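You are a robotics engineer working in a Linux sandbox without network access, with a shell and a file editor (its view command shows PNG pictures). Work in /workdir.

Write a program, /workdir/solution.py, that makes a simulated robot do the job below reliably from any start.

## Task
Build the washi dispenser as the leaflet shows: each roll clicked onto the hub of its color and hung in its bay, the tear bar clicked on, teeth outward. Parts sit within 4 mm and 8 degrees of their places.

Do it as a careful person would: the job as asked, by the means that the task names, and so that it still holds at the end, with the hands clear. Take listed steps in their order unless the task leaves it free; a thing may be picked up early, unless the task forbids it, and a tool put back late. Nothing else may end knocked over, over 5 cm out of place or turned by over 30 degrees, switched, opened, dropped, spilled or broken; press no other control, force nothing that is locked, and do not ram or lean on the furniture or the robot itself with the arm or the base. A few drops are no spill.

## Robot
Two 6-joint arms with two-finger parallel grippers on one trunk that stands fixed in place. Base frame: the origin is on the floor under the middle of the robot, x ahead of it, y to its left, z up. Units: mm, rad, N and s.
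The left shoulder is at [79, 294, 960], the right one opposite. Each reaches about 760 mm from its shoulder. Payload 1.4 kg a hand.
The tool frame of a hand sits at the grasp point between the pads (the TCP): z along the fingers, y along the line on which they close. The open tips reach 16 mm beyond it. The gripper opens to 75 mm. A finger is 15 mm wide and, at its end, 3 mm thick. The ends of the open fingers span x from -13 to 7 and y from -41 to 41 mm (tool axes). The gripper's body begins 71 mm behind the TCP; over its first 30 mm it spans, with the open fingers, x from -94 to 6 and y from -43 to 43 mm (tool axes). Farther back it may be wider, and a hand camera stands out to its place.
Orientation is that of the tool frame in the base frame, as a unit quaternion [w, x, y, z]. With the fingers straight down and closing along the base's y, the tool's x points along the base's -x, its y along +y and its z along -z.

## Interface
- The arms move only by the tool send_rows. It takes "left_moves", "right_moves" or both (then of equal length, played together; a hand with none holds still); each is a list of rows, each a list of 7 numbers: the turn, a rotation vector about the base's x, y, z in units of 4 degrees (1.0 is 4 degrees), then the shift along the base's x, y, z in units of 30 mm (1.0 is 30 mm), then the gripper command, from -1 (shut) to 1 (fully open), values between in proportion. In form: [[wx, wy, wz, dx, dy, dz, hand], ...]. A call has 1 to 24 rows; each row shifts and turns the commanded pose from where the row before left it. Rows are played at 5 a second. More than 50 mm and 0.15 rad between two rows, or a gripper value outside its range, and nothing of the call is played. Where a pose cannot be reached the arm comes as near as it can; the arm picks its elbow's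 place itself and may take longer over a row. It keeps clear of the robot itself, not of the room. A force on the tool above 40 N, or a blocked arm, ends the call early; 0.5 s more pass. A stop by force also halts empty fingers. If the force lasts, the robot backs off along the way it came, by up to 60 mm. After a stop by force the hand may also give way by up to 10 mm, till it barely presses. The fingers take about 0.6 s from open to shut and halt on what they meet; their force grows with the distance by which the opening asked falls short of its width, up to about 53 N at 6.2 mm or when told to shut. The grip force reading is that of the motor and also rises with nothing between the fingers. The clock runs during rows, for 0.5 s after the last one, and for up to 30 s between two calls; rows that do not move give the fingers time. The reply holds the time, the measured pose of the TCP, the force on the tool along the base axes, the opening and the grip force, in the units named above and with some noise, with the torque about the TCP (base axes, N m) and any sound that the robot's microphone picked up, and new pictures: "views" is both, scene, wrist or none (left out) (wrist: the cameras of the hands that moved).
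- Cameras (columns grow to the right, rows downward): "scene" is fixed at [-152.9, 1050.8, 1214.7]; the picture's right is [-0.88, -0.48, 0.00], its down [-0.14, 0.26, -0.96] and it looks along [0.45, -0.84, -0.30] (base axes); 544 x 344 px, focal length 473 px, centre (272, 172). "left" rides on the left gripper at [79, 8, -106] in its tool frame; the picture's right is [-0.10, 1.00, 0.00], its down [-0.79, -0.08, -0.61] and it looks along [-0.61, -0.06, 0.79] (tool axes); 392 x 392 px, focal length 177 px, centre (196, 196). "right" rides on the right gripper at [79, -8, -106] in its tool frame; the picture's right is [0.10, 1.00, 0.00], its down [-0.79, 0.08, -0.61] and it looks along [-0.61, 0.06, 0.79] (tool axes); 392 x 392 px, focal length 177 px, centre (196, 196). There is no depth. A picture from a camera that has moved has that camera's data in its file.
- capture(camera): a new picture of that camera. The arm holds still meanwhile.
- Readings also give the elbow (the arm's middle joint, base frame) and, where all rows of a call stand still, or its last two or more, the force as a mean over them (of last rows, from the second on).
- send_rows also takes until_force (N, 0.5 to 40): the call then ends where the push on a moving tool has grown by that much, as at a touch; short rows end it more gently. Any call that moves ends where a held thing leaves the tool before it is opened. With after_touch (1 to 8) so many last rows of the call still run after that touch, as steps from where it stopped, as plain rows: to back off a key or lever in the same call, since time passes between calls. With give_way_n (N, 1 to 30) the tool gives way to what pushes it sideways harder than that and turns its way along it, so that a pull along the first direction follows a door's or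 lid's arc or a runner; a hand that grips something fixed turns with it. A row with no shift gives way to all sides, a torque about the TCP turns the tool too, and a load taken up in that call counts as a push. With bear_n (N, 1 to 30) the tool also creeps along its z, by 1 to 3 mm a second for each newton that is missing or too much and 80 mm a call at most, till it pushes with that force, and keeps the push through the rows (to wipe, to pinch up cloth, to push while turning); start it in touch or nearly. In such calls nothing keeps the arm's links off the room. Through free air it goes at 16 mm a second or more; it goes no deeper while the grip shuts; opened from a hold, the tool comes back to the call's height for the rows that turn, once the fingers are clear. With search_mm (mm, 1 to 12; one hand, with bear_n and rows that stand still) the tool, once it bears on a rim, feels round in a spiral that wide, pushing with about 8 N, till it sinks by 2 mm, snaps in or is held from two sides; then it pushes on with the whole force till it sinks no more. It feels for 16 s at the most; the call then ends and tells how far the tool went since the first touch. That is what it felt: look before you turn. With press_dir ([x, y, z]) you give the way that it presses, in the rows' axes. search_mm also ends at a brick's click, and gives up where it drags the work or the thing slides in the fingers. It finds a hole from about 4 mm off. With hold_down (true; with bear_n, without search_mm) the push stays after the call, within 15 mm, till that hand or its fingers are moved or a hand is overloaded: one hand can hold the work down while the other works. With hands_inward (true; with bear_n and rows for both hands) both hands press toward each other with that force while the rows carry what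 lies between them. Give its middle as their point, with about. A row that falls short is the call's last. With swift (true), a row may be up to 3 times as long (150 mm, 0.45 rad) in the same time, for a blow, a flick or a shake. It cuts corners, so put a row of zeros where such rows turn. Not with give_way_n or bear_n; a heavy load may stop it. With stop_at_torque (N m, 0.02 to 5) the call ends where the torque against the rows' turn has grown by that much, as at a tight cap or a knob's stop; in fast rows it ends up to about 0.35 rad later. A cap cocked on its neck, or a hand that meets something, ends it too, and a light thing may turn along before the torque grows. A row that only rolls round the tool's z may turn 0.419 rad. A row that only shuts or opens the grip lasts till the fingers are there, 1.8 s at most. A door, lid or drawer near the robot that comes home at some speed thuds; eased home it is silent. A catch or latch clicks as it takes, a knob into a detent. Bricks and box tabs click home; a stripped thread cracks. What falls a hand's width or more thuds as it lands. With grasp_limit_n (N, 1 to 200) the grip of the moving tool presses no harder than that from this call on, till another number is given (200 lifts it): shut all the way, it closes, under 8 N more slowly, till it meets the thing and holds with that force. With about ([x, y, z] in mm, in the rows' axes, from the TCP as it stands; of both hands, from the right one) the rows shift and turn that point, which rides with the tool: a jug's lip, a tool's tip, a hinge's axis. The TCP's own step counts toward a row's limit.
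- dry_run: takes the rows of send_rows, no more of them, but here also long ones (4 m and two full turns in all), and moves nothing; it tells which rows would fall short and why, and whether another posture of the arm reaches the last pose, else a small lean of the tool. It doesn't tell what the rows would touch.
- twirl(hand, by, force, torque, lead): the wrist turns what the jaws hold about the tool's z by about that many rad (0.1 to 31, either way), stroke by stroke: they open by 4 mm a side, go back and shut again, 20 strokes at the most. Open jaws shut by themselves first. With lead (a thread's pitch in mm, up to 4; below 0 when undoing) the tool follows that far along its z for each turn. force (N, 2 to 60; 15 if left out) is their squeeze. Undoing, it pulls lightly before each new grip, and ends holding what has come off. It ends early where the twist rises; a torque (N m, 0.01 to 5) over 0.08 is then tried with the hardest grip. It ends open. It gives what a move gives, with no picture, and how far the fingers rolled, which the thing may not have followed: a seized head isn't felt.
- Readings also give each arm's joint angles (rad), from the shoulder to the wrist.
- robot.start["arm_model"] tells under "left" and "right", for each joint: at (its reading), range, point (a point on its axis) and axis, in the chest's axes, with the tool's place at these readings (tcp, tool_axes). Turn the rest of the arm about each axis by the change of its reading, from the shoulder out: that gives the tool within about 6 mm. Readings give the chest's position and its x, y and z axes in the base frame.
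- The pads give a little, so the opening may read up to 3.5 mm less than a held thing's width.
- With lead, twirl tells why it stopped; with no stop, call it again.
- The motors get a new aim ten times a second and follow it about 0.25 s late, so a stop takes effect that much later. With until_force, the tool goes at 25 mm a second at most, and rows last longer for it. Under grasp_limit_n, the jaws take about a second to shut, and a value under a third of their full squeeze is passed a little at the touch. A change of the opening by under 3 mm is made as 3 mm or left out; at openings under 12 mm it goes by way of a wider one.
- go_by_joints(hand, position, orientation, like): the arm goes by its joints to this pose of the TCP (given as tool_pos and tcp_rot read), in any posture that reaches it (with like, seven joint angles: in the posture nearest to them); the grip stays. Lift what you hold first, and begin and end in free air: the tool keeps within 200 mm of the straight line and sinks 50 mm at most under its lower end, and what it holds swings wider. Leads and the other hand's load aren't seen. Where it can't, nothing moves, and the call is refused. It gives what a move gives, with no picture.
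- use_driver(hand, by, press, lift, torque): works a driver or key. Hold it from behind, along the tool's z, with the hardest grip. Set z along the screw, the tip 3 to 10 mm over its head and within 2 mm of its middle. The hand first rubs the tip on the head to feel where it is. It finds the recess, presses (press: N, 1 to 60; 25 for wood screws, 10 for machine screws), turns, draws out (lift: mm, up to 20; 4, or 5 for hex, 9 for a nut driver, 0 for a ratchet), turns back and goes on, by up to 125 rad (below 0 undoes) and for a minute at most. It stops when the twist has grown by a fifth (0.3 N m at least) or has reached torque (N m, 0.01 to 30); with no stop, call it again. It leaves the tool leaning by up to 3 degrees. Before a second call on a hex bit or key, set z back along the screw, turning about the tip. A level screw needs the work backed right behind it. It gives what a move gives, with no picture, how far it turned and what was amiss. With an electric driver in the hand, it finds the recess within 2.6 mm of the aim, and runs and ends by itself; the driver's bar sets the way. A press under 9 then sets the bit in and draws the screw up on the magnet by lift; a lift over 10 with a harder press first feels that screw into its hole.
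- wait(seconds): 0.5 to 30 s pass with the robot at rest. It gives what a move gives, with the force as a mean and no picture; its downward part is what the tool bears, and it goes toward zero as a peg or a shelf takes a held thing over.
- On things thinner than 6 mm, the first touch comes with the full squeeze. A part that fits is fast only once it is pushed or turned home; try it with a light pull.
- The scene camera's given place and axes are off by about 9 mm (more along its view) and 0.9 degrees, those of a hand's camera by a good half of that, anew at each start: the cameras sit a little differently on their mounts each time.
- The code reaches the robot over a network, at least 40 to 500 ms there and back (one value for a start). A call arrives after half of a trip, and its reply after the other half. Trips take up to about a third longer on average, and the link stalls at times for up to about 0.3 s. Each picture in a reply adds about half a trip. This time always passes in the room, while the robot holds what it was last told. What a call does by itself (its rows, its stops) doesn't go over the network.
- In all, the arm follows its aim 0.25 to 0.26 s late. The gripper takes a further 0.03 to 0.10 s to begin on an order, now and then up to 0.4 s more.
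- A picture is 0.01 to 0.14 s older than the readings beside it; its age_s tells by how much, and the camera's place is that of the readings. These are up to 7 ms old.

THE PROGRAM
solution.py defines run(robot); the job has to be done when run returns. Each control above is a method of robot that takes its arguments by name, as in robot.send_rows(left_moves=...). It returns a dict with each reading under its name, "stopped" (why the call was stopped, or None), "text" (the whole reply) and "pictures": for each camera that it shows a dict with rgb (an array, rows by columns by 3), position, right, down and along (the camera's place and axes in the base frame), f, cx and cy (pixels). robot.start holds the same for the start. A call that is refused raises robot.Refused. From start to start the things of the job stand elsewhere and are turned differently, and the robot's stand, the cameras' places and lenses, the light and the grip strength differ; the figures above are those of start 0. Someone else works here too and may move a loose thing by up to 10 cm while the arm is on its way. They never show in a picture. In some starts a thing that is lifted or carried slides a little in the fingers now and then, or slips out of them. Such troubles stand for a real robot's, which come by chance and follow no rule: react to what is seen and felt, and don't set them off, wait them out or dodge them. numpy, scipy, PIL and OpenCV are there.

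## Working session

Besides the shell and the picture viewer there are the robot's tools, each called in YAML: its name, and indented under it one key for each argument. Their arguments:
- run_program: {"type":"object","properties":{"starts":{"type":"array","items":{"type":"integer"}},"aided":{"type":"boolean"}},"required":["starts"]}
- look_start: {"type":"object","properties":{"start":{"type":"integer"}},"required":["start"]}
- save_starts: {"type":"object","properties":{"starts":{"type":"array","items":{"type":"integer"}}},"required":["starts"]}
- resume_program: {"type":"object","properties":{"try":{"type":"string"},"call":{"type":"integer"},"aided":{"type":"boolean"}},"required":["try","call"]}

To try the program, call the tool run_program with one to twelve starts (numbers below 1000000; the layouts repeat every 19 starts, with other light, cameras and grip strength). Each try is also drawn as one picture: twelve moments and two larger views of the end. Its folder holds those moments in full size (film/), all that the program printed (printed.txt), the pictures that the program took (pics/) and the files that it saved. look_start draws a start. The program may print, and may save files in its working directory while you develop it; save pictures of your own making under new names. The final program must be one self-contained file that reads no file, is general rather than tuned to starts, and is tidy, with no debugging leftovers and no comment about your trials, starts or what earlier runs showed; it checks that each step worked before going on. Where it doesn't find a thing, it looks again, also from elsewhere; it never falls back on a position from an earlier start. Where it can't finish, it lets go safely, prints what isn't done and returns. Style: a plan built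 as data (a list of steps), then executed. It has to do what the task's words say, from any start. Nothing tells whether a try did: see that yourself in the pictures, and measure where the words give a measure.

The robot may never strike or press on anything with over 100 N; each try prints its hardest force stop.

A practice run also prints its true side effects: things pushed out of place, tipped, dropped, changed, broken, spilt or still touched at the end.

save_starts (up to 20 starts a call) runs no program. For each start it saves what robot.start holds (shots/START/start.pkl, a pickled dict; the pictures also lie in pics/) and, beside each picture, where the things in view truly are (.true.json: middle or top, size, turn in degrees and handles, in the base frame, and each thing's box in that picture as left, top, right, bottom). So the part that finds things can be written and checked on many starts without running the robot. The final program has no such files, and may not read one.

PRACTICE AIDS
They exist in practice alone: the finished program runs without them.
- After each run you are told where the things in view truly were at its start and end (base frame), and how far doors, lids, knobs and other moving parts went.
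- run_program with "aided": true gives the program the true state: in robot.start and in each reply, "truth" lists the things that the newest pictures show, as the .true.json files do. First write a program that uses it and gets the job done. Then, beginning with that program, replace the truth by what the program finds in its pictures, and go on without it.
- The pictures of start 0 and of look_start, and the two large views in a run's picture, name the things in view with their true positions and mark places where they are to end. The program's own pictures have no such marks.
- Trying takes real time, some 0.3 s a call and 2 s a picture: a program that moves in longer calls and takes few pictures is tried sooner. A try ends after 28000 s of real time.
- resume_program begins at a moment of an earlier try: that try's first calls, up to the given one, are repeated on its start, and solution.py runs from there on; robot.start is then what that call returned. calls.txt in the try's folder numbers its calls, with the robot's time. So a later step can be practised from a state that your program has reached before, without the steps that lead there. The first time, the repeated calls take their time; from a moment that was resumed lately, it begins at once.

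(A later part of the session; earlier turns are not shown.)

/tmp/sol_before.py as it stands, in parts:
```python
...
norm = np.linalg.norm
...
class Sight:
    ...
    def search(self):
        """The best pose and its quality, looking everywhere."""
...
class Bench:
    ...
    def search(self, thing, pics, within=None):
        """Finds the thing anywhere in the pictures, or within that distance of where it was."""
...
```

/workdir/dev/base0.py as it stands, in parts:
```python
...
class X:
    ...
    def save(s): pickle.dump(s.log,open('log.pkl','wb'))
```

View /workdir/runs/024_start105/film.png

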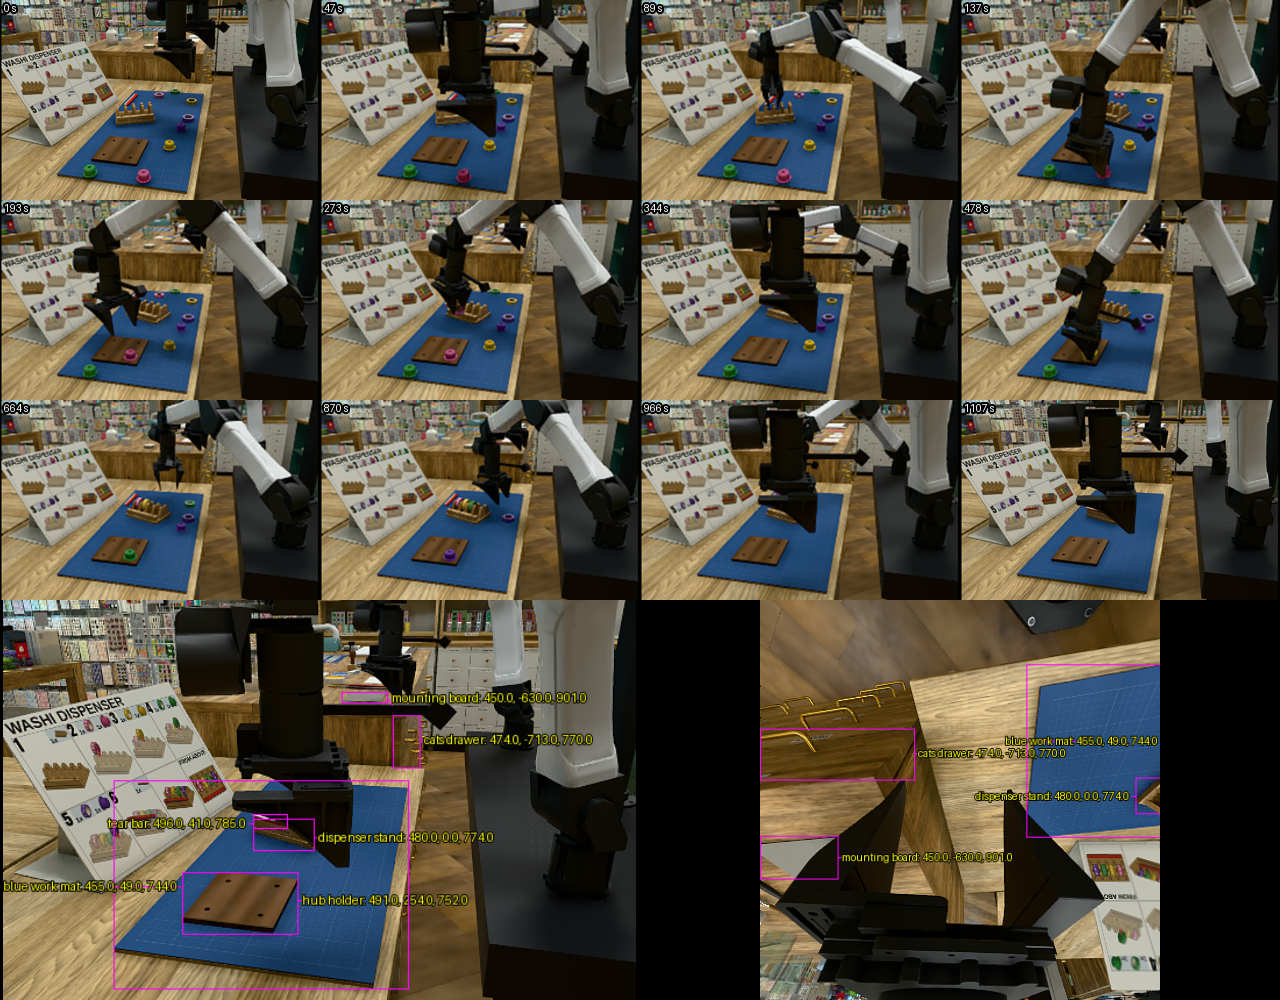

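```bash
cd /workdir && cat > dev/score.py <<'EOF'
import numpy as np, sys
# start: stand(x,y,z,yaw), rolls pink..purple (x,y,z,yaw), hubs (None where not in view), bar
def score(D):
    for s,(st,rolls,hubs,bar) in D.items():
        a=np.radians(st[3]); R=np.array([[np.cos(a),-np.sin(a)],[np.sin(a),np.cos(a)]])
        loc=lambda p:np.r_[R.T@(np.array(p[:2])-st[:2]),p[2]]
        worst=0;ang=0
        for x,r,h in zip((-46.5,-15.5,15.5,46.5),rolls,hubs):
            for p in (r,h):
                if p is None: continue
                worst=max(worst,np.linalg.norm(loc(p)-[x,10,788])); ang=max(ang,abs((p[3]-st[3]-90+90)%180-90))
        b=np.linalg.norm(loc(bar)-[0,-43.5,785]); ba=abs((bar[3]-st[3]+180)%360-180)
        print(s,"wheels %.1f mm %.0f deg | bar %.1f mm %.0f deg | hubs not listed %d"%(worst,ang,b,ba,sum(h is None for h in hubs)),"OK" if max(worst,b)<4 and max(ang,ba)<8 else "FAIL")
EOF
cat > /tmp/s24.py <<'EOF'
exec(open('/workdir/dev/score.py').read())
Z=788
def L(*a): return [None if p is None else (p[0],p[1],Z,p[2]) for p in a]
D={
100:((430,-15,774,-87),L((438,32,-177),(440,0,3),(441,-30,2),(442,-61,-178)),L((438,32,-177),(440,0,-177),(441,-30,-178),(442,-61,-178)),(387,-17,785,-87)),
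101:((425,-120,774,-81),L((428,-73,-170),(432,-104,9),(437,-135,-171),(443,-165,10)),L((428,-73,-170),None,(437,-135,-171),(443,-165,-170)),(382,-127,785,-81)),
102:((450,5,774,-90),L((460,52,-179),(460,20,0),(460,-10,0),(460,-42,0)),L((460,52,-179),(460,20,180),(460,-10,180),(460,-42,0)),(406,5,785,-90)),
103:((519,-78,774,76),L((498,-121,166),(506,-92,166),(514,-61,165),(521,-31,-14)),L((498,-121,-14),(506,-92,-14),(513,-61,165),(521,-31,166)),(562,-89,785,75)),
104:((435,-34,774,115),L((446,-80,-156),(433,-52,-154),(420,-24,25),(406,5,-155)),L((446,-80,-156),None,None,(406,5,25)),(475,-15,785,116)),
105:((480,0,774,159),L((520,-25,-109),(491,-15,-111),(462,-4,70),(433,7,-111)),L((520,-25,-109),(491,-15,-111),(462,-4,-110),(433,7,-111)),(496,41,785,160)),
106:((408,57,774,178),L((454,45,88),(423,46,88),(392,48,-92),(361,49,88)),L((454,45,-92),(423,46,-92),(392,48,-92),(361,49,-92)),(409,101,785,178)),
107:((429,-90,774,88),L((418,-136,178),(419,-105,0),(420,-74,178),(421,-43,-1)),L((418,-136,-2),(419,-105,0),(420,-74,178),(421,-43,-1)),(473,-92,785,88)),
108:((440,-82,774,-90),L((450,-35,-180),(450,-67,0),(450,-97,0),(449,-129,180)),L(None,None,(450,-97,180),(449,-129,0)),(396,-82,785,-90)),
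109:((434,-149,774,173),L((478,-165,83),(448,-161,83),(416,-158,83),(386,-154,-96)),L((478,-165,83),(448,-161,83),(417,-158,-97),(387,-154,84)),(439,-106,785,173)),
}
score(D)
EOF
python3 /tmp/s24.py; for s in 100 101 102 103 104 105 106 107 108 109; do echo $s $(grep -c . runs/024_start$s/calls.txt) $(ls runs/024_start$s/pics/*.png | wc -l); done; head -5 runs/024_start100/calls.txt | cut -c1-300; ls runs/024_start104/pics | tail -12
```

```text
100 wheels 1.3 mm 1 deg | bar 0.5 mm 0 deg | hubs not listed 0 OK
101 wheels 1.3 mm 1 deg | bar 0.2 mm 0 deg | hubs not listed 1 OK
102 wheels 0.5 mm 1 deg | bar 0.5 mm 0 deg | hubs not listed 0 OK
103 wheels 1.5 mm 1 deg | bar 0.9 mm 1 deg | hubs not listed 0 OK
104 wheels 1.1 mm 1 deg | bar 0.8 mm 1 deg | hubs not listed 2 OK
105 wheels 1.0 mm 2 deg | bar 0.6 mm 1 deg | hubs not listed 0 OK
106 wheels 0.5 mm 0 deg | bar 0.7 mm 0 deg | hubs not listed 0 OK
107 wheels 0.6 mm 2 deg | bar 0.7 mm 0 deg | hubs not listed 0 OK
108 wheels 1.1 mm 0 deg | bar 0.5 mm 0 deg | hubs not listed 2 OK
109 wheels 1.7 mm 1 deg | bar 0.3 mm 0 deg | hubs not listed 0 OK
100 662 142
101 768 157
102 656 139
103 779 159
104 680 140
105 798 162
106 739 150
107 754 152
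108 689 139
109 657 139
1 2.9 s send_rows
2 6.3 s send_rows
3 6.4 s capture
4 10.0 s send_rows
5 10.0 s capture
700_right.json
700_right.png
706_right.json
706_right.png
712_right.json
712_right.png
714_right.json
714_right.png
727_right.json
727_right.png
729_right.json
729_right.png
```

```bash
cd /workdir && sed -n 1480,2108p solution.py
```

```text
        for rating, arm, grip in sorted(options, key=lambda option: -option[0]):
            closed = thing.T @ grip.tool @ grip.hold if arm else thing.T
            if np.allclose(closed, thing.T) or self.bench.room_around(
                    apply(closed, thing.shape.skin), self.bench.lying([thing])).min() > 3:
                break
        return arm, grip

    def dragging_way(self, thing):
        """An arm and two poses of its shut fingers that push the thing into more room, toward the mat's middle."""
        bench, best = self.bench, (UNFIT, None, None, None)
        skin, others = apply(thing.T, thing.shape.skin), bench.lying([thing])
        if thing.round:
            pushes = [(about(Z, angle) @ X, 0) for angle in range(0, 360, 30)]
        else:
            pushes = [(thing.T[:3, 1] * sign, along) for sign in (-1, 1) for along in (-45, -25, 0, 25, 45)]
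        for arm, (d, along) in itertools.product(bench.arms, pushes):
            free = [bench.room_around(skin + d * by, others).min() for by in (0, -abs(along) / 3, 15, 30, 45)]
            if min(free[1:]) < min(free[0], 3):
                continue
            behind = thing.p + along * thing.T[:3, 0] - d * (((thing.p - skin) @ d).max() + 13)
            yaw = arm.radial(behind)
            grips = [grip_at(aim(yaw + swing, lean), [*behind[:2], 1.5 + tip_drop(lean)], 0, (lean / 30) ** 2)
                     for swing in (-30, -15, 0, 15, 30) for lean in (0, 15, 30, 37, 44)]
            starts, ends = [g.tool for g in grips], [shifted(g.tool, d * 48) for g in grips]
            rating = self.rate(arm, starts, SHUT, ()) + self.rate(arm, ends, SHUT, [thing]) - [g.cost for g in grips]
            rating += free[-1] / 10 - abs(along) / 30 - 3 * d @ unit(thing.p * [1, 0.5, 0])
            i = rating.argmax()
            best = max(best, (rating[i], arm, starts[i], ends[i]), key=lambda option: option[0])
        return best[1:]

    def resting_place(self, arm, takers):
        """A free place on the mat where this hand can set its load upright and one of the takers can pick it up."""
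        thing, bench = arm.held, self.bench
        floor = -thing.shape.bounds[0, 2]
        spots = [pose(about(Z, yaw), p) for p in box(range(-140, 121, 20), range(-240, 241, 20), (floor,))
                 for yaw in ([0] if thing.round else range(0, 360, 15))]
        outline = circle(22, 8 - floor)[::4, :3] if thing.round else line((-75, -2, 8), (75, -2, 8), 12)[:, :3]
        free = bench.room_around(apply_all(spots, outline), bench.lying()).min(1)
        spots, free = np.array(spots)[free > 14], free[free > 14]
        spins = SPINS[::2] if thing.round else SPINS[:1]

        def reach(who, tools):
            room = who.room((spots[:, None, None] @ spins[:, None] @ np.array(tools)).reshape(-1, 4, 4))
            return merit(room.reshape(len(spots), -1, len(tools)).max(1))

        onward = np.full(len(spots), -np.inf)
        for taker, grips in takers.items():
            grips = sorted(grips, key=lambda grip: grip.cost)[:8]
            if grips and len(spots):
                onward = np.maximum(onward, (reach(taker, [g.tool for g in grips]) - [g.cost for g in grips]).max(1))
        if not np.isfinite(onward).any():
            return None
        away = norm(spots[:, :2, 3] - arm.tool[:2, 3], axis=1)
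        rating = onward + reach(arm, [inv(arm.hold)])[:, 0] + free / 8 - away / 500
        best = UNFIT, None
        for i in np.argsort(-rating)[:25]:
            if rating[i] > best[0]:
                goal, own = self.best_goal(arm, thing, arm.hold, arm.width, [spots[i]])
                theirs = max(self.rate(taker, [spots[i] @ g.tool for g in spun(thing, grips[:8])],
                                       grips[0].opening, (), along_fingers=True).max()
                             for taker, grips in takers.items() if grips)
                best = max(best, (rating[i] + own + theirs, goal), key=lambda option: option[0])
        return best[1]

    def meeting_place(self, giver, grips):
        """Where the load is best held out to the other hand, and which of the grips that one takes."""
        bench, taker, first = self.bench, self.bench.other(giver), inv(giver.hold)
        grips, width = spun(giver.held, grips), giver.width
        room = [min([apart(first, width, backed(g.tool, d), g.opening) for d in (0, 15, 35)]
                    + [apart(backed(first, d), width + 10, g.tool, g.width) for d in (0, 15, 35)]) for g in grips]
        grips = [grip._replace(cost=grip.cost + 2 * max(0, 1 - r / 4)) for grip, r in zip(grips, room) if r > 0]
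        places = self.chance.uniform((-130, -160, 55), (90, 160, 150), (6000, 3))
        turns = Rotation.from_quat(self.chance.normal(size=(40000, 4))).as_matrix()
        options = []
        for grip in sorted(grips, key=lambda grip: grip.cost)[:24]:
            pointing = np.maximum((turns @ first[:3, 2])[:, 2], (turns @ grip.tool[:3, 2])[:, 2])
            some = turns[pointing < -0.3][:len(places)]
            poses = np.tile(np.eye(4), (len(some), 1, 1))
            poses[:, :3, :3], poses[:, :3, 3] = some, places[:len(some)]
            poses = poses[giver.room(poses @ first) > 0.1] if len(poses) else poses
            if len(poses):
                room = np.min([giver.room(poses @ first), giver.room(poses @ backed(first, 45)),
                               taker.room(poses @ grip.tool), taker.room(poses @ backed(grip.tool, 50))], 0)
                rating = merit(room) - poses[:, 2, 3] / 60 - grip.cost
                options += [(rating[i], poses[i], grip) for i in np.argsort(-rating)[:60] if rating[i] > UNFIT]
        for rating, T, grip in sorted(options, key=lambda option: -option[0]):
            ways = ((giver, [T @ first], width + 10, giver.load),
                    (taker, [T @ grip.tool, T @ backed(grip.tool, 50)], grip.opening, None))
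            if all(bench.clearance(arm, poses, opening, load=load, partner=False).min() > 10
                   and (arm.to_base @ poses[-1] @ arm.mount)[0, 3] > 215 for arm, poses, opening, load in ways):
                return T, grip
        return None, None

    def stand_room(self, places):
        """For each place of the stand, the least room in the joints for hanging the wheels and fitting the bar."""
        bench = self.bench
        hanger = max(bench.arms, key=lambda arm: norm(arm.shoulder - bench.holder.p))

        def room(arms, home, tools):
            poses = (places[:, None] @ home @ np.array(tools)).reshape(-1, 4, 4)
            return np.max([arm.room(poses).reshape(len(places), -1).max(1) for arm in arms], 0)

        upright = [g.tool for g in spun(bench.hubs[COLOURS[0]], face_grips(19, 10, 0)) if g.tool[0, 2] > 0.95]
        central = [g.tool for g in FROM_ABOVE[BAR] if g.cost < 1.5]
        return np.min([room([hanger], home, upright) if part.round else room(bench.arms, home, central)
                       for part, home in bench.homes.items() if not bench.at_home(part) or not part.round], 0)

    def leaves_free(self, place, part, margin=0):
        """Whether a hand could get at the part with the finished dispenser at this place."""
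        bench, dispenser = copy.copy(self.bench), Thing("dispenser", "wood", DISPENSER)
        on_stand = STAND.distance(apply(inv(bench.stand.T), part.p[None]))[0] < 15
        if bench.bearer(part) or on_stand or norm(part.p - place[:3, 3]) > 260:
            return True
        dispenser.T = shifted(place, margin * unit((part.p - place[:3, 3]) * [1, 1, 0]))
        bench.things = [dispenser, bench.holder, bench.bar] + [
            thing for thing in bench.things if part.round and thing.round and not bench.at_home(thing)]
        return Planner(bench).choose(part, {arm: all_grips(part) for arm in bench.arms})[0] is not None

    def better_stand_place(self, arm, grip, parts, least_room):
        """A free place for the stand, near by, with the work on it in reach and the way to these parts open."""
        bench, now = self.bench, self.bench.stand.T
        moves = box(range(-240, 241, 15), range(-240, 241, 15), range(-90, 91, 15))
        places = np.tile(now, (len(moves), 1, 1))
        places[:, :3, :3] = turn(Z * np.radians(moves[:, 2:])) @ now[:3, :3]
        places[:, :2, 3] += moves[:, :2]
        footprint = apply_all(places, box(np.linspace(-71, 71, 7), np.linspace(-50, 50, 5), (7,)))
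        ok = (np.abs(footprint[..., :2]) < MAT).all((1, 2)) & (arm.room(places @ grip.tool) > 0.15)
        places, moves = places[ok], moves[ok]
        others = bench.lying([bench.stand, *filter(bench.at_home, bench.homes)])
        free = bench.room_around(footprint[ok], others).min(1)
        places, moves, free = places[free > 12], moves[free > 12], free[free > 12]
        if not len(places):
            return None
        room = np.minimum(self.stand_room(places), 0.25)
        rating = np.where(room > least_room, 1000 * room + 6 * free - norm(moves, axis=1) / 2, -np.inf)
        for _ in range(40):
            i = rating.argmax()
            if np.isinf(rating[i]):
                break
            if self.rate(arm, [places[i] @ grip.tool], grip.opening, [bench.stand, *bench.homes])[0] > UNFIT and all(
                    self.leaves_free(places[i], part, 10) for part in parts):
                return places[i]
            rating[np.abs(moves - moves[i]).max(1) < 16] = -np.inf
        return None


# ---------------------------------------------------------------- taking, passing and putting things

IN_THE_PADS = np.array([1, 0.2, 1, 0.01, 0.05, 0.01])     # doubt of a hold, in the tool's axes
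SIDESTEPS = box(np.arange(-6, 6.1, 0.5), np.arange(-6, 6.1, 0.5), (0,))


def squared(hold, meant):
    """A hold as the flat pads leave it: free to differ from the one meant only within their plane."""
    return nudged(meant, gap(hold, meant) * [1, 0, 1, 0, 1, 0])


class Hands:
    def __init__(self, bench):
        self.bench, self.planner = bench, Planner(bench)

    def grasp(self, arm, thing, grip):
        """Closes the fingers on a thing that lies still."""
        bench = self.bench
        bench.travel(arm, backed(thing.T @ grip.tool, 40), grip.opening)
        if not bench.confirm(thing, [arm.look()]):
            raise Trouble("the %s is not where it was" % thing.name)
        tool = thing.T @ grip.tool
        arm.settle(backed(tool, 22), 0.7)
        arm.go([tool, tool], step=8)
        if norm(gap(arm.tool, tool)[:3]) > 4:
            raise Trouble("something is in the way of the fingers")
        arm.settle(tool, 1.1, tries=2)
        self.close(arm, thing, grip)

    def close(self, arm, thing, grip):
        arm.grip(0, rest=5)
        if not -4.5 < arm.width - grip.width < 2.5:
            arm.grip(grip.opening)
            thing.missing = not self.bench.bearer(thing)
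            raise Trouble("the fingers did not close on the " + thing.name)

    def take(self, arm, thing, grip, riders=()):
        self.grasp(arm, thing, grip)
        for part in riders:
            part.T, part.missing = None, True
        arm.bear(thing, squared(inv(arm.tool) @ thing.T @ grip.tool @ grip.hold, grip.hold))
        arm.go([raised(arm.tool, 16)], step=8)
        self.feel(arm, arm.look())

    def feel(self, arm, pic):
        """Measures how the load sits in the fingers; tells whether it has slid."""
        thing, was = arm.held, arm.hold
        if arm.width < 6:
            raise Trouble("the %s has slipped out" % thing.name)
        others = [(shape, inv(pic.tool) @ T) for shape, T in self.bench.lying()]
        sight = Sight(thing, [pic.placed(pic.mount)], others)
        hold, quality = sight.refine(arm.settled_hold, IN_THE_PADS)
        if quality < 0.6 or not alike(thing, hold, arm.settled_hold, 1.5, 3):
            edge_on = thing.round and abs(was[1, 2]) > 0.9      # then its distance hardly shows
            depth = unit(was[:3, 3] - pic.mount[:3, 3]) * (0.025 if edge_on else 0.004)
            tilts = (0,) if edge_on else (-0.3, 0, 0.3)
            starts = [nudged(was, np.array([x, 0, z, 0, a, 0])) for x in (-7, 0, 7) for z in (-3, 4, 11) for a in tilts]
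            tries = [sight.refine(T, 4 * IN_THE_PADS) for T in starts + [hold]]
            hold, quality = max([(hold, quality + 0.03)] + tries,
                                key=lambda found: found[1] - abs(gap(found[0], arm.settled_hold)[:3] @ depth))
        if quality < 0.4:
            raise Trouble("the %s does not show in the fingers" % thing.name)
        if not alike(thing, hold, arm.settled_hold, 1.5, 3):
            arm.settled_hold = hold
        arm.hold = hold
        return not alike(thing, hold, was, 2, 3)

    def release(self, arm, by=10):
        arm.held.T = arm.tool @ arm.hold
        arm.held = None
        arm.grip(min(FULL_OPENING, arm.width + by))
        arm.go([backed(arm.tool, 35)], step=12)

    def set_down(self, arm, takers):
        """Puts the load where one of the takers can get it; tells whether there was such a place."""
        thing, goal = arm.held, self.planner.resting_place(arm, takers)
        if goal is None:
            return False
        self.bench.travel(arm, raised(goal, 20) @ inv(arm.hold))
        pic = arm.look()
        self.bench.review([pic])
        if not self.feel(arm, pic):
            self.land(arm, goal @ inv(arm.hold))
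            self.bench.inspect(thing)
        return True

    def drag(self, thing):
        """Draws a thing that no hand can take to a better place, with the shut fingertips."""
        arm, start, end = self.planner.dragging_way(thing)
        if arm is None:
            raise Trouble("no hand can get at the " + thing.name)
        self.bench.travel(arm, raised(start, 35), SHUT)
        arm.settle(raised(start, 15), 1)
        arm.go([start, start, end, end, raised(end, 35)], step=6)
        self.bench.inspect(thing)

    def hand_over(self, giver, grips):
        """The other hand takes a round load by one of these grips; tells whether there was a way to."""
        bench, taker, thing = self.bench, self.bench.other(giver), giver.held
        T, grip = self.planner.meeting_place(giver, grips) if thing.round else (None, None)
        if grip is None:
            return False
        bench.travel(giver, T @ inv(giver.hold))
        if self.feel(giver, giver.look()):
            return True
        bench.travel(taker, backed(giver.tool @ giver.hold @ grip.tool, 45), grip.opening, share=True)
        seen = giver.tool @ giver.hold
        for back in (22, 0):
            pic = taker.look()
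            others = bench.lying() + [(fingers(round(giver.width)), giver.tool)]
            found, quality = Sight(thing, [pic], others).refine(seen, spread(1.5 if pic.located else 3, 1.5))
            seen = found if quality > 0.33 else seen
            taker.settle(backed(seen @ grip.tool, back), 0.8)
        self.close(taker, thing, grip)
        taker.bear(thing, squared(inv(taker.tool) @ seen, grip.hold))
        giver.held = None
        giver.grip(giver.width + 11)
        giver.go([backed(giver.tool, 45)], step=12)
< truncated lines 265-298 >
...m, base, places, high):
        """Holds the load that high above one of the places on the base; returns that place, turned to suit the hold."""
        bench, thing = self.bench, arm.held
        for _ in range(5):
            goal, rating = self.planner.best_goal(arm, thing, arm.hold, arm.width, [base.T @ p for p in places],
                                                  base if base.round else None)
            if rating < UNFIT:
                raise Trouble("the %s has slid too far in the fingers" % thing.name)
            place = inv(base.T) @ goal
            bench.travel(arm, raised(goal, high) @ inv(arm.hold))
            pic = arm.look()
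            slid = self.feel(arm, pic)
            if not bench.confirm(base, [pic]):
                raise Trouble("the %s is not where it was" % base.name)
            if not slid:
                return place
        raise Trouble("the %s cannot be held steady over its place" % thing.name)

    def miss(self, arm, base, place):
        """How far the load is seen to be from its place on the base."""
        pic = arm.look()
        self.feel(arm, pic)
        if not base.round and not self.bench.confirm(base, [pic]):
            raise Trouble("the %s is not where it was" % base.name)
        return gap(arm.tool @ arm.hold, base.T @ place)

    def steer(self, arm, base, place, offset, play):
        """Brings the load to that offset from its place, checking by sight."""
        for _ in range(6):
            arm.settle(shifted(base.T @ place, offset) @ inv(arm.hold), 0.4)
            miss = self.miss(arm, base, place) - np.r_[offset, 0, 0, 0]
            if norm(np.r_[inv(play) @ (miss[:3] * [1, 1, 0.15]), miss[3:] / [0.06, 0.06, 0.025]]) < 0.65:
                break

    def land(self, arm, T):
        """Sets the load on the mat, with the tool at T."""
        arm.settle(raised(T, 12), 1.5)
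        for level in (7, 3, -1):
            arm.go([raised(T, level)] * 2, step=5)
            if arm.tool[2, 3] > T[2, 3] + level + 3.3:
                break
        if arm.tool[2, 3] > T[2, 3] + 7:
            raise Trouble("something lies under the " + arm.held.name)
        self.release(arm, 13)

    def insert(self, arm, base, place, levels, play=np.eye(3)):
        """Takes the load down to its place on the base; returns the tool's pose there.

        Levels are the heights at which it starts, under which a stop means that it is in, and at which it ends.
        Where it catches, it is lifted and tried at the likeliest spot beside. Play holds, as columns,
        the half axes of the area within which it goes in."""
        def goes_in(offset):
            return 0.85 / (1 + norm((SIDESTEPS - offset) @ inv(play).T, axis=1) ** 4)

        level, seated, bottom = levels
        chance, offset = np.exp(-norm(SIDESTEPS, axis=1) / 0.8), np.zeros(3)
        for _ in range(10):
            self.steer(arm, base, place, offset + Z * level, play)
            T = shifted(base.T @ place, offset) @ inv(arm.hold)
            height = level
            while level > bottom and height < level + 3.3:
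                level = max(bottom, level - 4)
                arm.go([raised(T, level)] * 2, step=5)
                height = arm.tool[2, 3] - T[2, 3]
            if height < max(seated, level + 3.3):
                return T
            chance *= 1 - goes_in(self.miss(arm, base, place)[:3] * [1, 1, 0])
            level = arm.tool[2, 3] - T[2, 3] + 3.5
            arm.go([raised(T, level)], step=5)
            offset = max(SIDESTEPS, key=lambda spot: goes_in(spot) @ chance)
        arm.go([raised(T, levels[0])], step=6)
        raise Trouble("the %s does not go in" % arm.held.name)

    def press(self, arm, T):
        """Pushes the load down, harder and harder, till it is heard to snap home."""
        for depth in range(6, 31, 3):
            heard = arm.snapped
            if not arm.follow([raised(T, -depth)] * 3, step=5) or heard:
                break
        arm.go([T], step=6)
        if not arm.snapped:
            raise Trouble("the %s did not click home" % arm.held.name)

    def recover(self):
        """After trouble: notes what has slipped out, and gets the hands clear of the work."""
        for arm in sorted(self.bench.arms, key=lambda arm: bool(arm.held)):
            arm.grip(arm.opening, rest=2)
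            if arm.held and arm.width < 6:
                arm.held.T, arm.held.sure, arm.held.missing = arm.tool @ arm.hold, False, True
                arm.held.T[2, 3], arm.held = 15, None
            if not arm.held and arm.opening == 0:
                arm.grip(min(FULL_OPENING, arm.width + 10))
            if arm not in self.bench.parked and arm.tool[2, 3] < 110:
                way = self.bench.way_up(arm, arm.tool, arm.tool[2, 3] + 30) if arm.held else None
                arm.follow(way or [backed(arm.tool, 40)], step=10)


# ---------------------------------------------------------------- the job

SEATS = [pose(p=p) for p in box((-HOLE, HOLE), (-HOLE, HOLE), (SEAT,))]
TRIES = 7

Step = namedtuple("Step", "text work done arguments")


class Job:
    def __init__(self, robot):
        self.bench = Bench(robot)
        self.hands = Hands(self.bench)
        self.bar_clicked = self.checked = False

    def find_parts(self):
        if self.bench.bearer(self.bench.stand):
            self.let_go(self.bench.bearer(self.bench.stand))
        for wheel in self.bench.hubs.values():
            if wheel.missing and wheel.shape is WHEEL:
                self.bench.check_whole(wheel)
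        for thing in self.bench.things:
            if thing.missing:
                self.bench.inspect(thing)

    def parts_found(self):
        return not any(thing.missing for thing in self.bench.things)

    def look_for(self, thing):
        """Makes sure where a thing is, with no other thing left in a hand."""
        self.empty_hands(but=thing)
        if not self.bench.bearer(thing):
            self.bench.inspect(thing)

    def empty_hands(self, but=None):
        for arm in self.bench.arms:
            if arm.held and arm.held is not but:
                self.put_aside(arm)

    def put_aside(self, arm):
        if arm.held is self.bench.stand:
            return self.let_go(arm)
        upright = FROM_ABOVE[arm.held.shape]
        for _ in range(4):
            if arm.held and not self.hands.set_down(arm, {taker: upright for taker in self.bench.arms}):
                self.hands.hand_over(arm, upright)
                arm = self.bench.other(arm)

    # ---- the stand

    def place_stand(self, part):
        """Sets the stand elsewhere if the work on it is at the end of the arms' reach or it bars the way to a part."""
        bench, planner, stand = self.bench, self.hands.planner, self.bench.stand
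        for moves_left in (2, 1, 0):
            if bench.bearer(stand):
                self.let_go(bench.bearer(stand))
            if not stand.sure:
                bench.inspect(stand)
            if not moves_left:
                return
            room = planner.stand_room(stand.T[None])[0]
            barred = [thing for thing in (part, bench.bar) if not planner.leaves_free(stand.T, thing)]
            wishes = [(parts, least_room) for wanted, parts, least_room in (
                (barred or room < GOOD_REACH, [part, bench.bar], GOOD_REACH),
                (room < GOOD_REACH, [part], min(room + 0.2, GOOD_REACH)),
                (part in barred, [part], min(room, GOOD_REACH) - 0.05),
                (part in barred, [part], -np.inf)) if wanted]
            if not wishes:
                return
            arm, grip = planner.choose(stand, {arm: stand_grips() for arm in bench.arms if not arm.held})
            places = (planner.better_stand_place(arm, grip, *wish) for wish in wishes if arm)
            place = next((place for place in places if place is not None), None)
            if place is None:
                return
            self.carry_stand(arm, grip, place)

    def carry_stand(self, arm, grip, place):
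        bench, hands, stand = self.bench, self.hands, self.bench.stand
        riders = list(filter(bench.at_home, bench.homes))
        hands.take(arm, stand, grip, riders)
        bench.travel(arm, raised(place, 14) @ inv(arm.hold))
        hands.feel(arm, arm.look())
        hands.land(arm, place @ inv(arm.hold))
        stand.T, stand.sure = place, False
        for part in riders:
            bench.place(part, place @ bench.homes[part])

    # ---- hubs and rolls

    def elbow_room(self, p, colour):
        """The distance from a point to the nearest hub or roll of another colour."""
        return min((norm(p - thing.p) for thing in self.bench.things
                    if thing.round and thing.colour != colour and thing.T is not None), default=np.inf)

    def hub_seated(self, colour):
        hub, holder = self.bench.hubs[colour], self.bench.holder
        if hub.shape is WHEEL:
            return True
        if holder.missing or not hub.sure or self.bench.bearer(hub):
            return False
        return self.elbow_room(hub.p, colour) > 42 and any(alike(hub, hub.T, holder.T @ seat, 3, 4) for seat in SEATS)

    def seat_hub(self, colour):
        bench, hands, hub, holder = self.bench, self.hands, self.bench.hubs[colour], self.bench.holder
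        self.place_stand(hub)
        if not holder.sure:
            bench.inspect(holder)
        self.look_for(hub)
        if self.hub_seated(colour):
            return
        middle = (bench.arms[0].shoulder + holder.p) / 2
        room = [self.elbow_room(apply(holder.T, seat[:3, 3]), colour) for seat in SEATS]
        ranks = [norm((holder.T @ seat)[:3, 3] - middle) / 4 - min(r, 65) for seat, r in zip(SEATS, room)]
        seats = [SEATS[i] for i in np.argsort(ranks) if room[i] > 44]
        if not seats:
            raise Trouble("no hole of the holder is free")
        arm = hands.bring(hub, holder, seats)
        hands.insert(arm, holder, hands.align(arm, holder, seats, 16), (9, 2.4, -2))
        hands.release(arm, 13)
        bench.inspect(hub)
        if not self.hub_seated(colour):
            raise Trouble("the %s does not stand in the holder" % hub.name)

    def roll_clicked(self, colour):
        return self.bench.hubs[colour].shape is WHEEL

    def click_roll(self, colour):
        bench, hands, hub, roll = self.bench, self.hands, self.bench.hubs[colour], self.bench.rolls[colour]
        self.place_stand(roll)
        self.look_for(roll)
        arm = hands.bring(roll, hub, [np.eye(4)])
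        arm.snapped = False
        T = hands.insert(arm, hub, hands.align(arm, hub, [np.eye(4)], 45), (26, 3.5, -2), 1.5 * np.eye(3))
        hands.press(arm, T)
        bench.join(colour)
        arm.held = hub
        arm.go([raised(T, 20)], step=6)
        hands.feel(arm, arm.look())

    def wheel_hung(self, colour):
        return self.bench.at_home(self.bench.hubs[colour])

    def hang_wheel(self, colour):
        bench, hands, wheel, stand = self.bench, self.hands, self.bench.hubs[colour], self.bench.stand
        self.place_stand(wheel)
        self.look_for(wheel)
        if self.wheel_hung(colour):
            return
        places = [shifted(bench.homes[wheel], [0.9, 0, up]) for up in (4, 6, 8, 10, 12)]    # amid the dividers
        arm = hands.bring(wheel, stand, places)
        place = hands.align(arm, stand, places, 42)
        levels = 78 - place[2, 3], DIVIDER_TOP - 1 - place[2, 3], 0
        hands.insert(arm, stand, place, levels, stand.T[:3, :3] * [1.1, 3.5, 1])
        hands.release(arm, 9)
        wheel.T = stand.T @ bench.homes[wheel]
        if not bench.check_home(wheel, bench.inspect(stand)):
            raise Trouble("the %s does not hang in its bay" % wheel.name)

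    # ---- the tear bar

    def bar_fitted(self):
        return self.bar_clicked and self.bench.at_home(self.bench.bar)

    def fit_bar(self):
        bench, hands, bar, stand = self.bench, self.hands, self.bench.bar, self.bench.stand
        self.place_stand(bar)
        self.look_for(bar)
        if self.bar_fitted():
            return
        arm = hands.bring(bar, stand, [bench.homes[bar]])
        arm.snapped = False
        T = hands.insert(arm, stand, hands.align(arm, stand, [bench.homes[bar]], 17), (11, 3.3, -2))
        hands.press(arm, T)
        self.bar_clicked = True
        hands.release(arm)
        bar.T = stand.T @ bench.homes[bar]

    # ---- the end

    def check_all(self):
        bench = self.bench
        pics = bench.inspect(bench.stand)
        self.checked = all([bench.check_home(part, pics) for part in bench.homes])

    def all_checked(self):
        return self.checked

    def finish(self):
        """Lets go of whatever is still held, and takes both hands away."""
        self.attempt(self.empty_hands)
        for arm in self.bench.arms:
            if arm.held:
                self.attempt(self.let_go, arm)
        for arm in sorted(self.bench.arms, key=lambda arm: arm in self.bench.parked):
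            self.attempt(self.bench.park, arm)

    def let_go(self, arm):
        """Lowers the load till it touches, and opens the fingers."""
        arm.follow([raised(arm.tool, -arm.load_height(arm.tool))], step=5, until_force=8)
        arm.held.sure = False
        self.hands.release(arm)

    def attempt(self, action, *arguments):
        """Whatever goes wrong in the action, the hands get clear of the work and the plan can go on."""
        try:
            action(*arguments)
        except Exception as trouble:
            print("Trouble:", trouble)
            self.hands.recover()


def make_plan():
    plan = [Step("find the parts", Job.find_parts, Job.parts_found, ())]
    for colour in COLOURS:
        plan += [Step("stand the %s hub in the holder" % colour, Job.seat_hub, Job.hub_seated, (colour,)),
                 Step("click the %s roll onto its hub" % colour, Job.click_roll, Job.roll_clicked, (colour,)),
                 Step("hang the %s roll in its bay" % colour, Job.hang_wheel, Job.wheel_hung, (colour,))]
    return plan + [Step("click the tear bar on", Job.fit_bar, Job.bar_fitted, ()),
                   Step("check the dispenser", Job.check_all, Job.all_checked, ())]


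def run(robot):
    """Always works on the first step of the plan that is not seen to be done."""
    job, plan, failures = Job(robot), make_plan(), Counter()
    for _ in range(5 * len(plan)):
        step = next((step for step in plan if not step.done(job, *step.arguments)), None)
        if step is None or failures[step] == TRIES:
            break
        job.hands.planner.variety = min(failures[step], 2)
        if failures[step] in (3, 5):
            job.attempt(job.empty_hands)
        job.attempt(step.work, job, *step.arguments)
        failures[step] += not step.done(job, *step.arguments)
    job.finish()
    undone = [step.text for step in plan if not step.done(job, *step.arguments)]
    print("Not done: " + "; ".join(undone) if undone else "The dispenser is built.")
```

```bash
cd /workdir && python3 - <<'EOF'
from PIL import Image, ImageDraw
import glob,re
rows=[]
for s in (101,104,108):
    f=sorted(glob.glob(f'runs/024_start{s}/pics/*.png'),key=lambda p:int(re.search(r'/(\d+)_',p.split('pics')[1]).group(1)))[-3:]
    rows.append([(s,p) for p in f])
W=392
M=Image.new('RGB',(W*3,W*3))
for i,r in enumerate(rows):
    for j,(s,p) in enumerate(r):
        im=Image.open(p).convert('RGB').resize((W,W)); ImageDraw.Draw(im).text((4,4),f"{s} {p.split('/')[-1]}",fill=(255,255,0)); M.paste(im,(j*W,i*W))
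M.save('/tmp/ends24.png')
EOF
```

```text
(no output)
```

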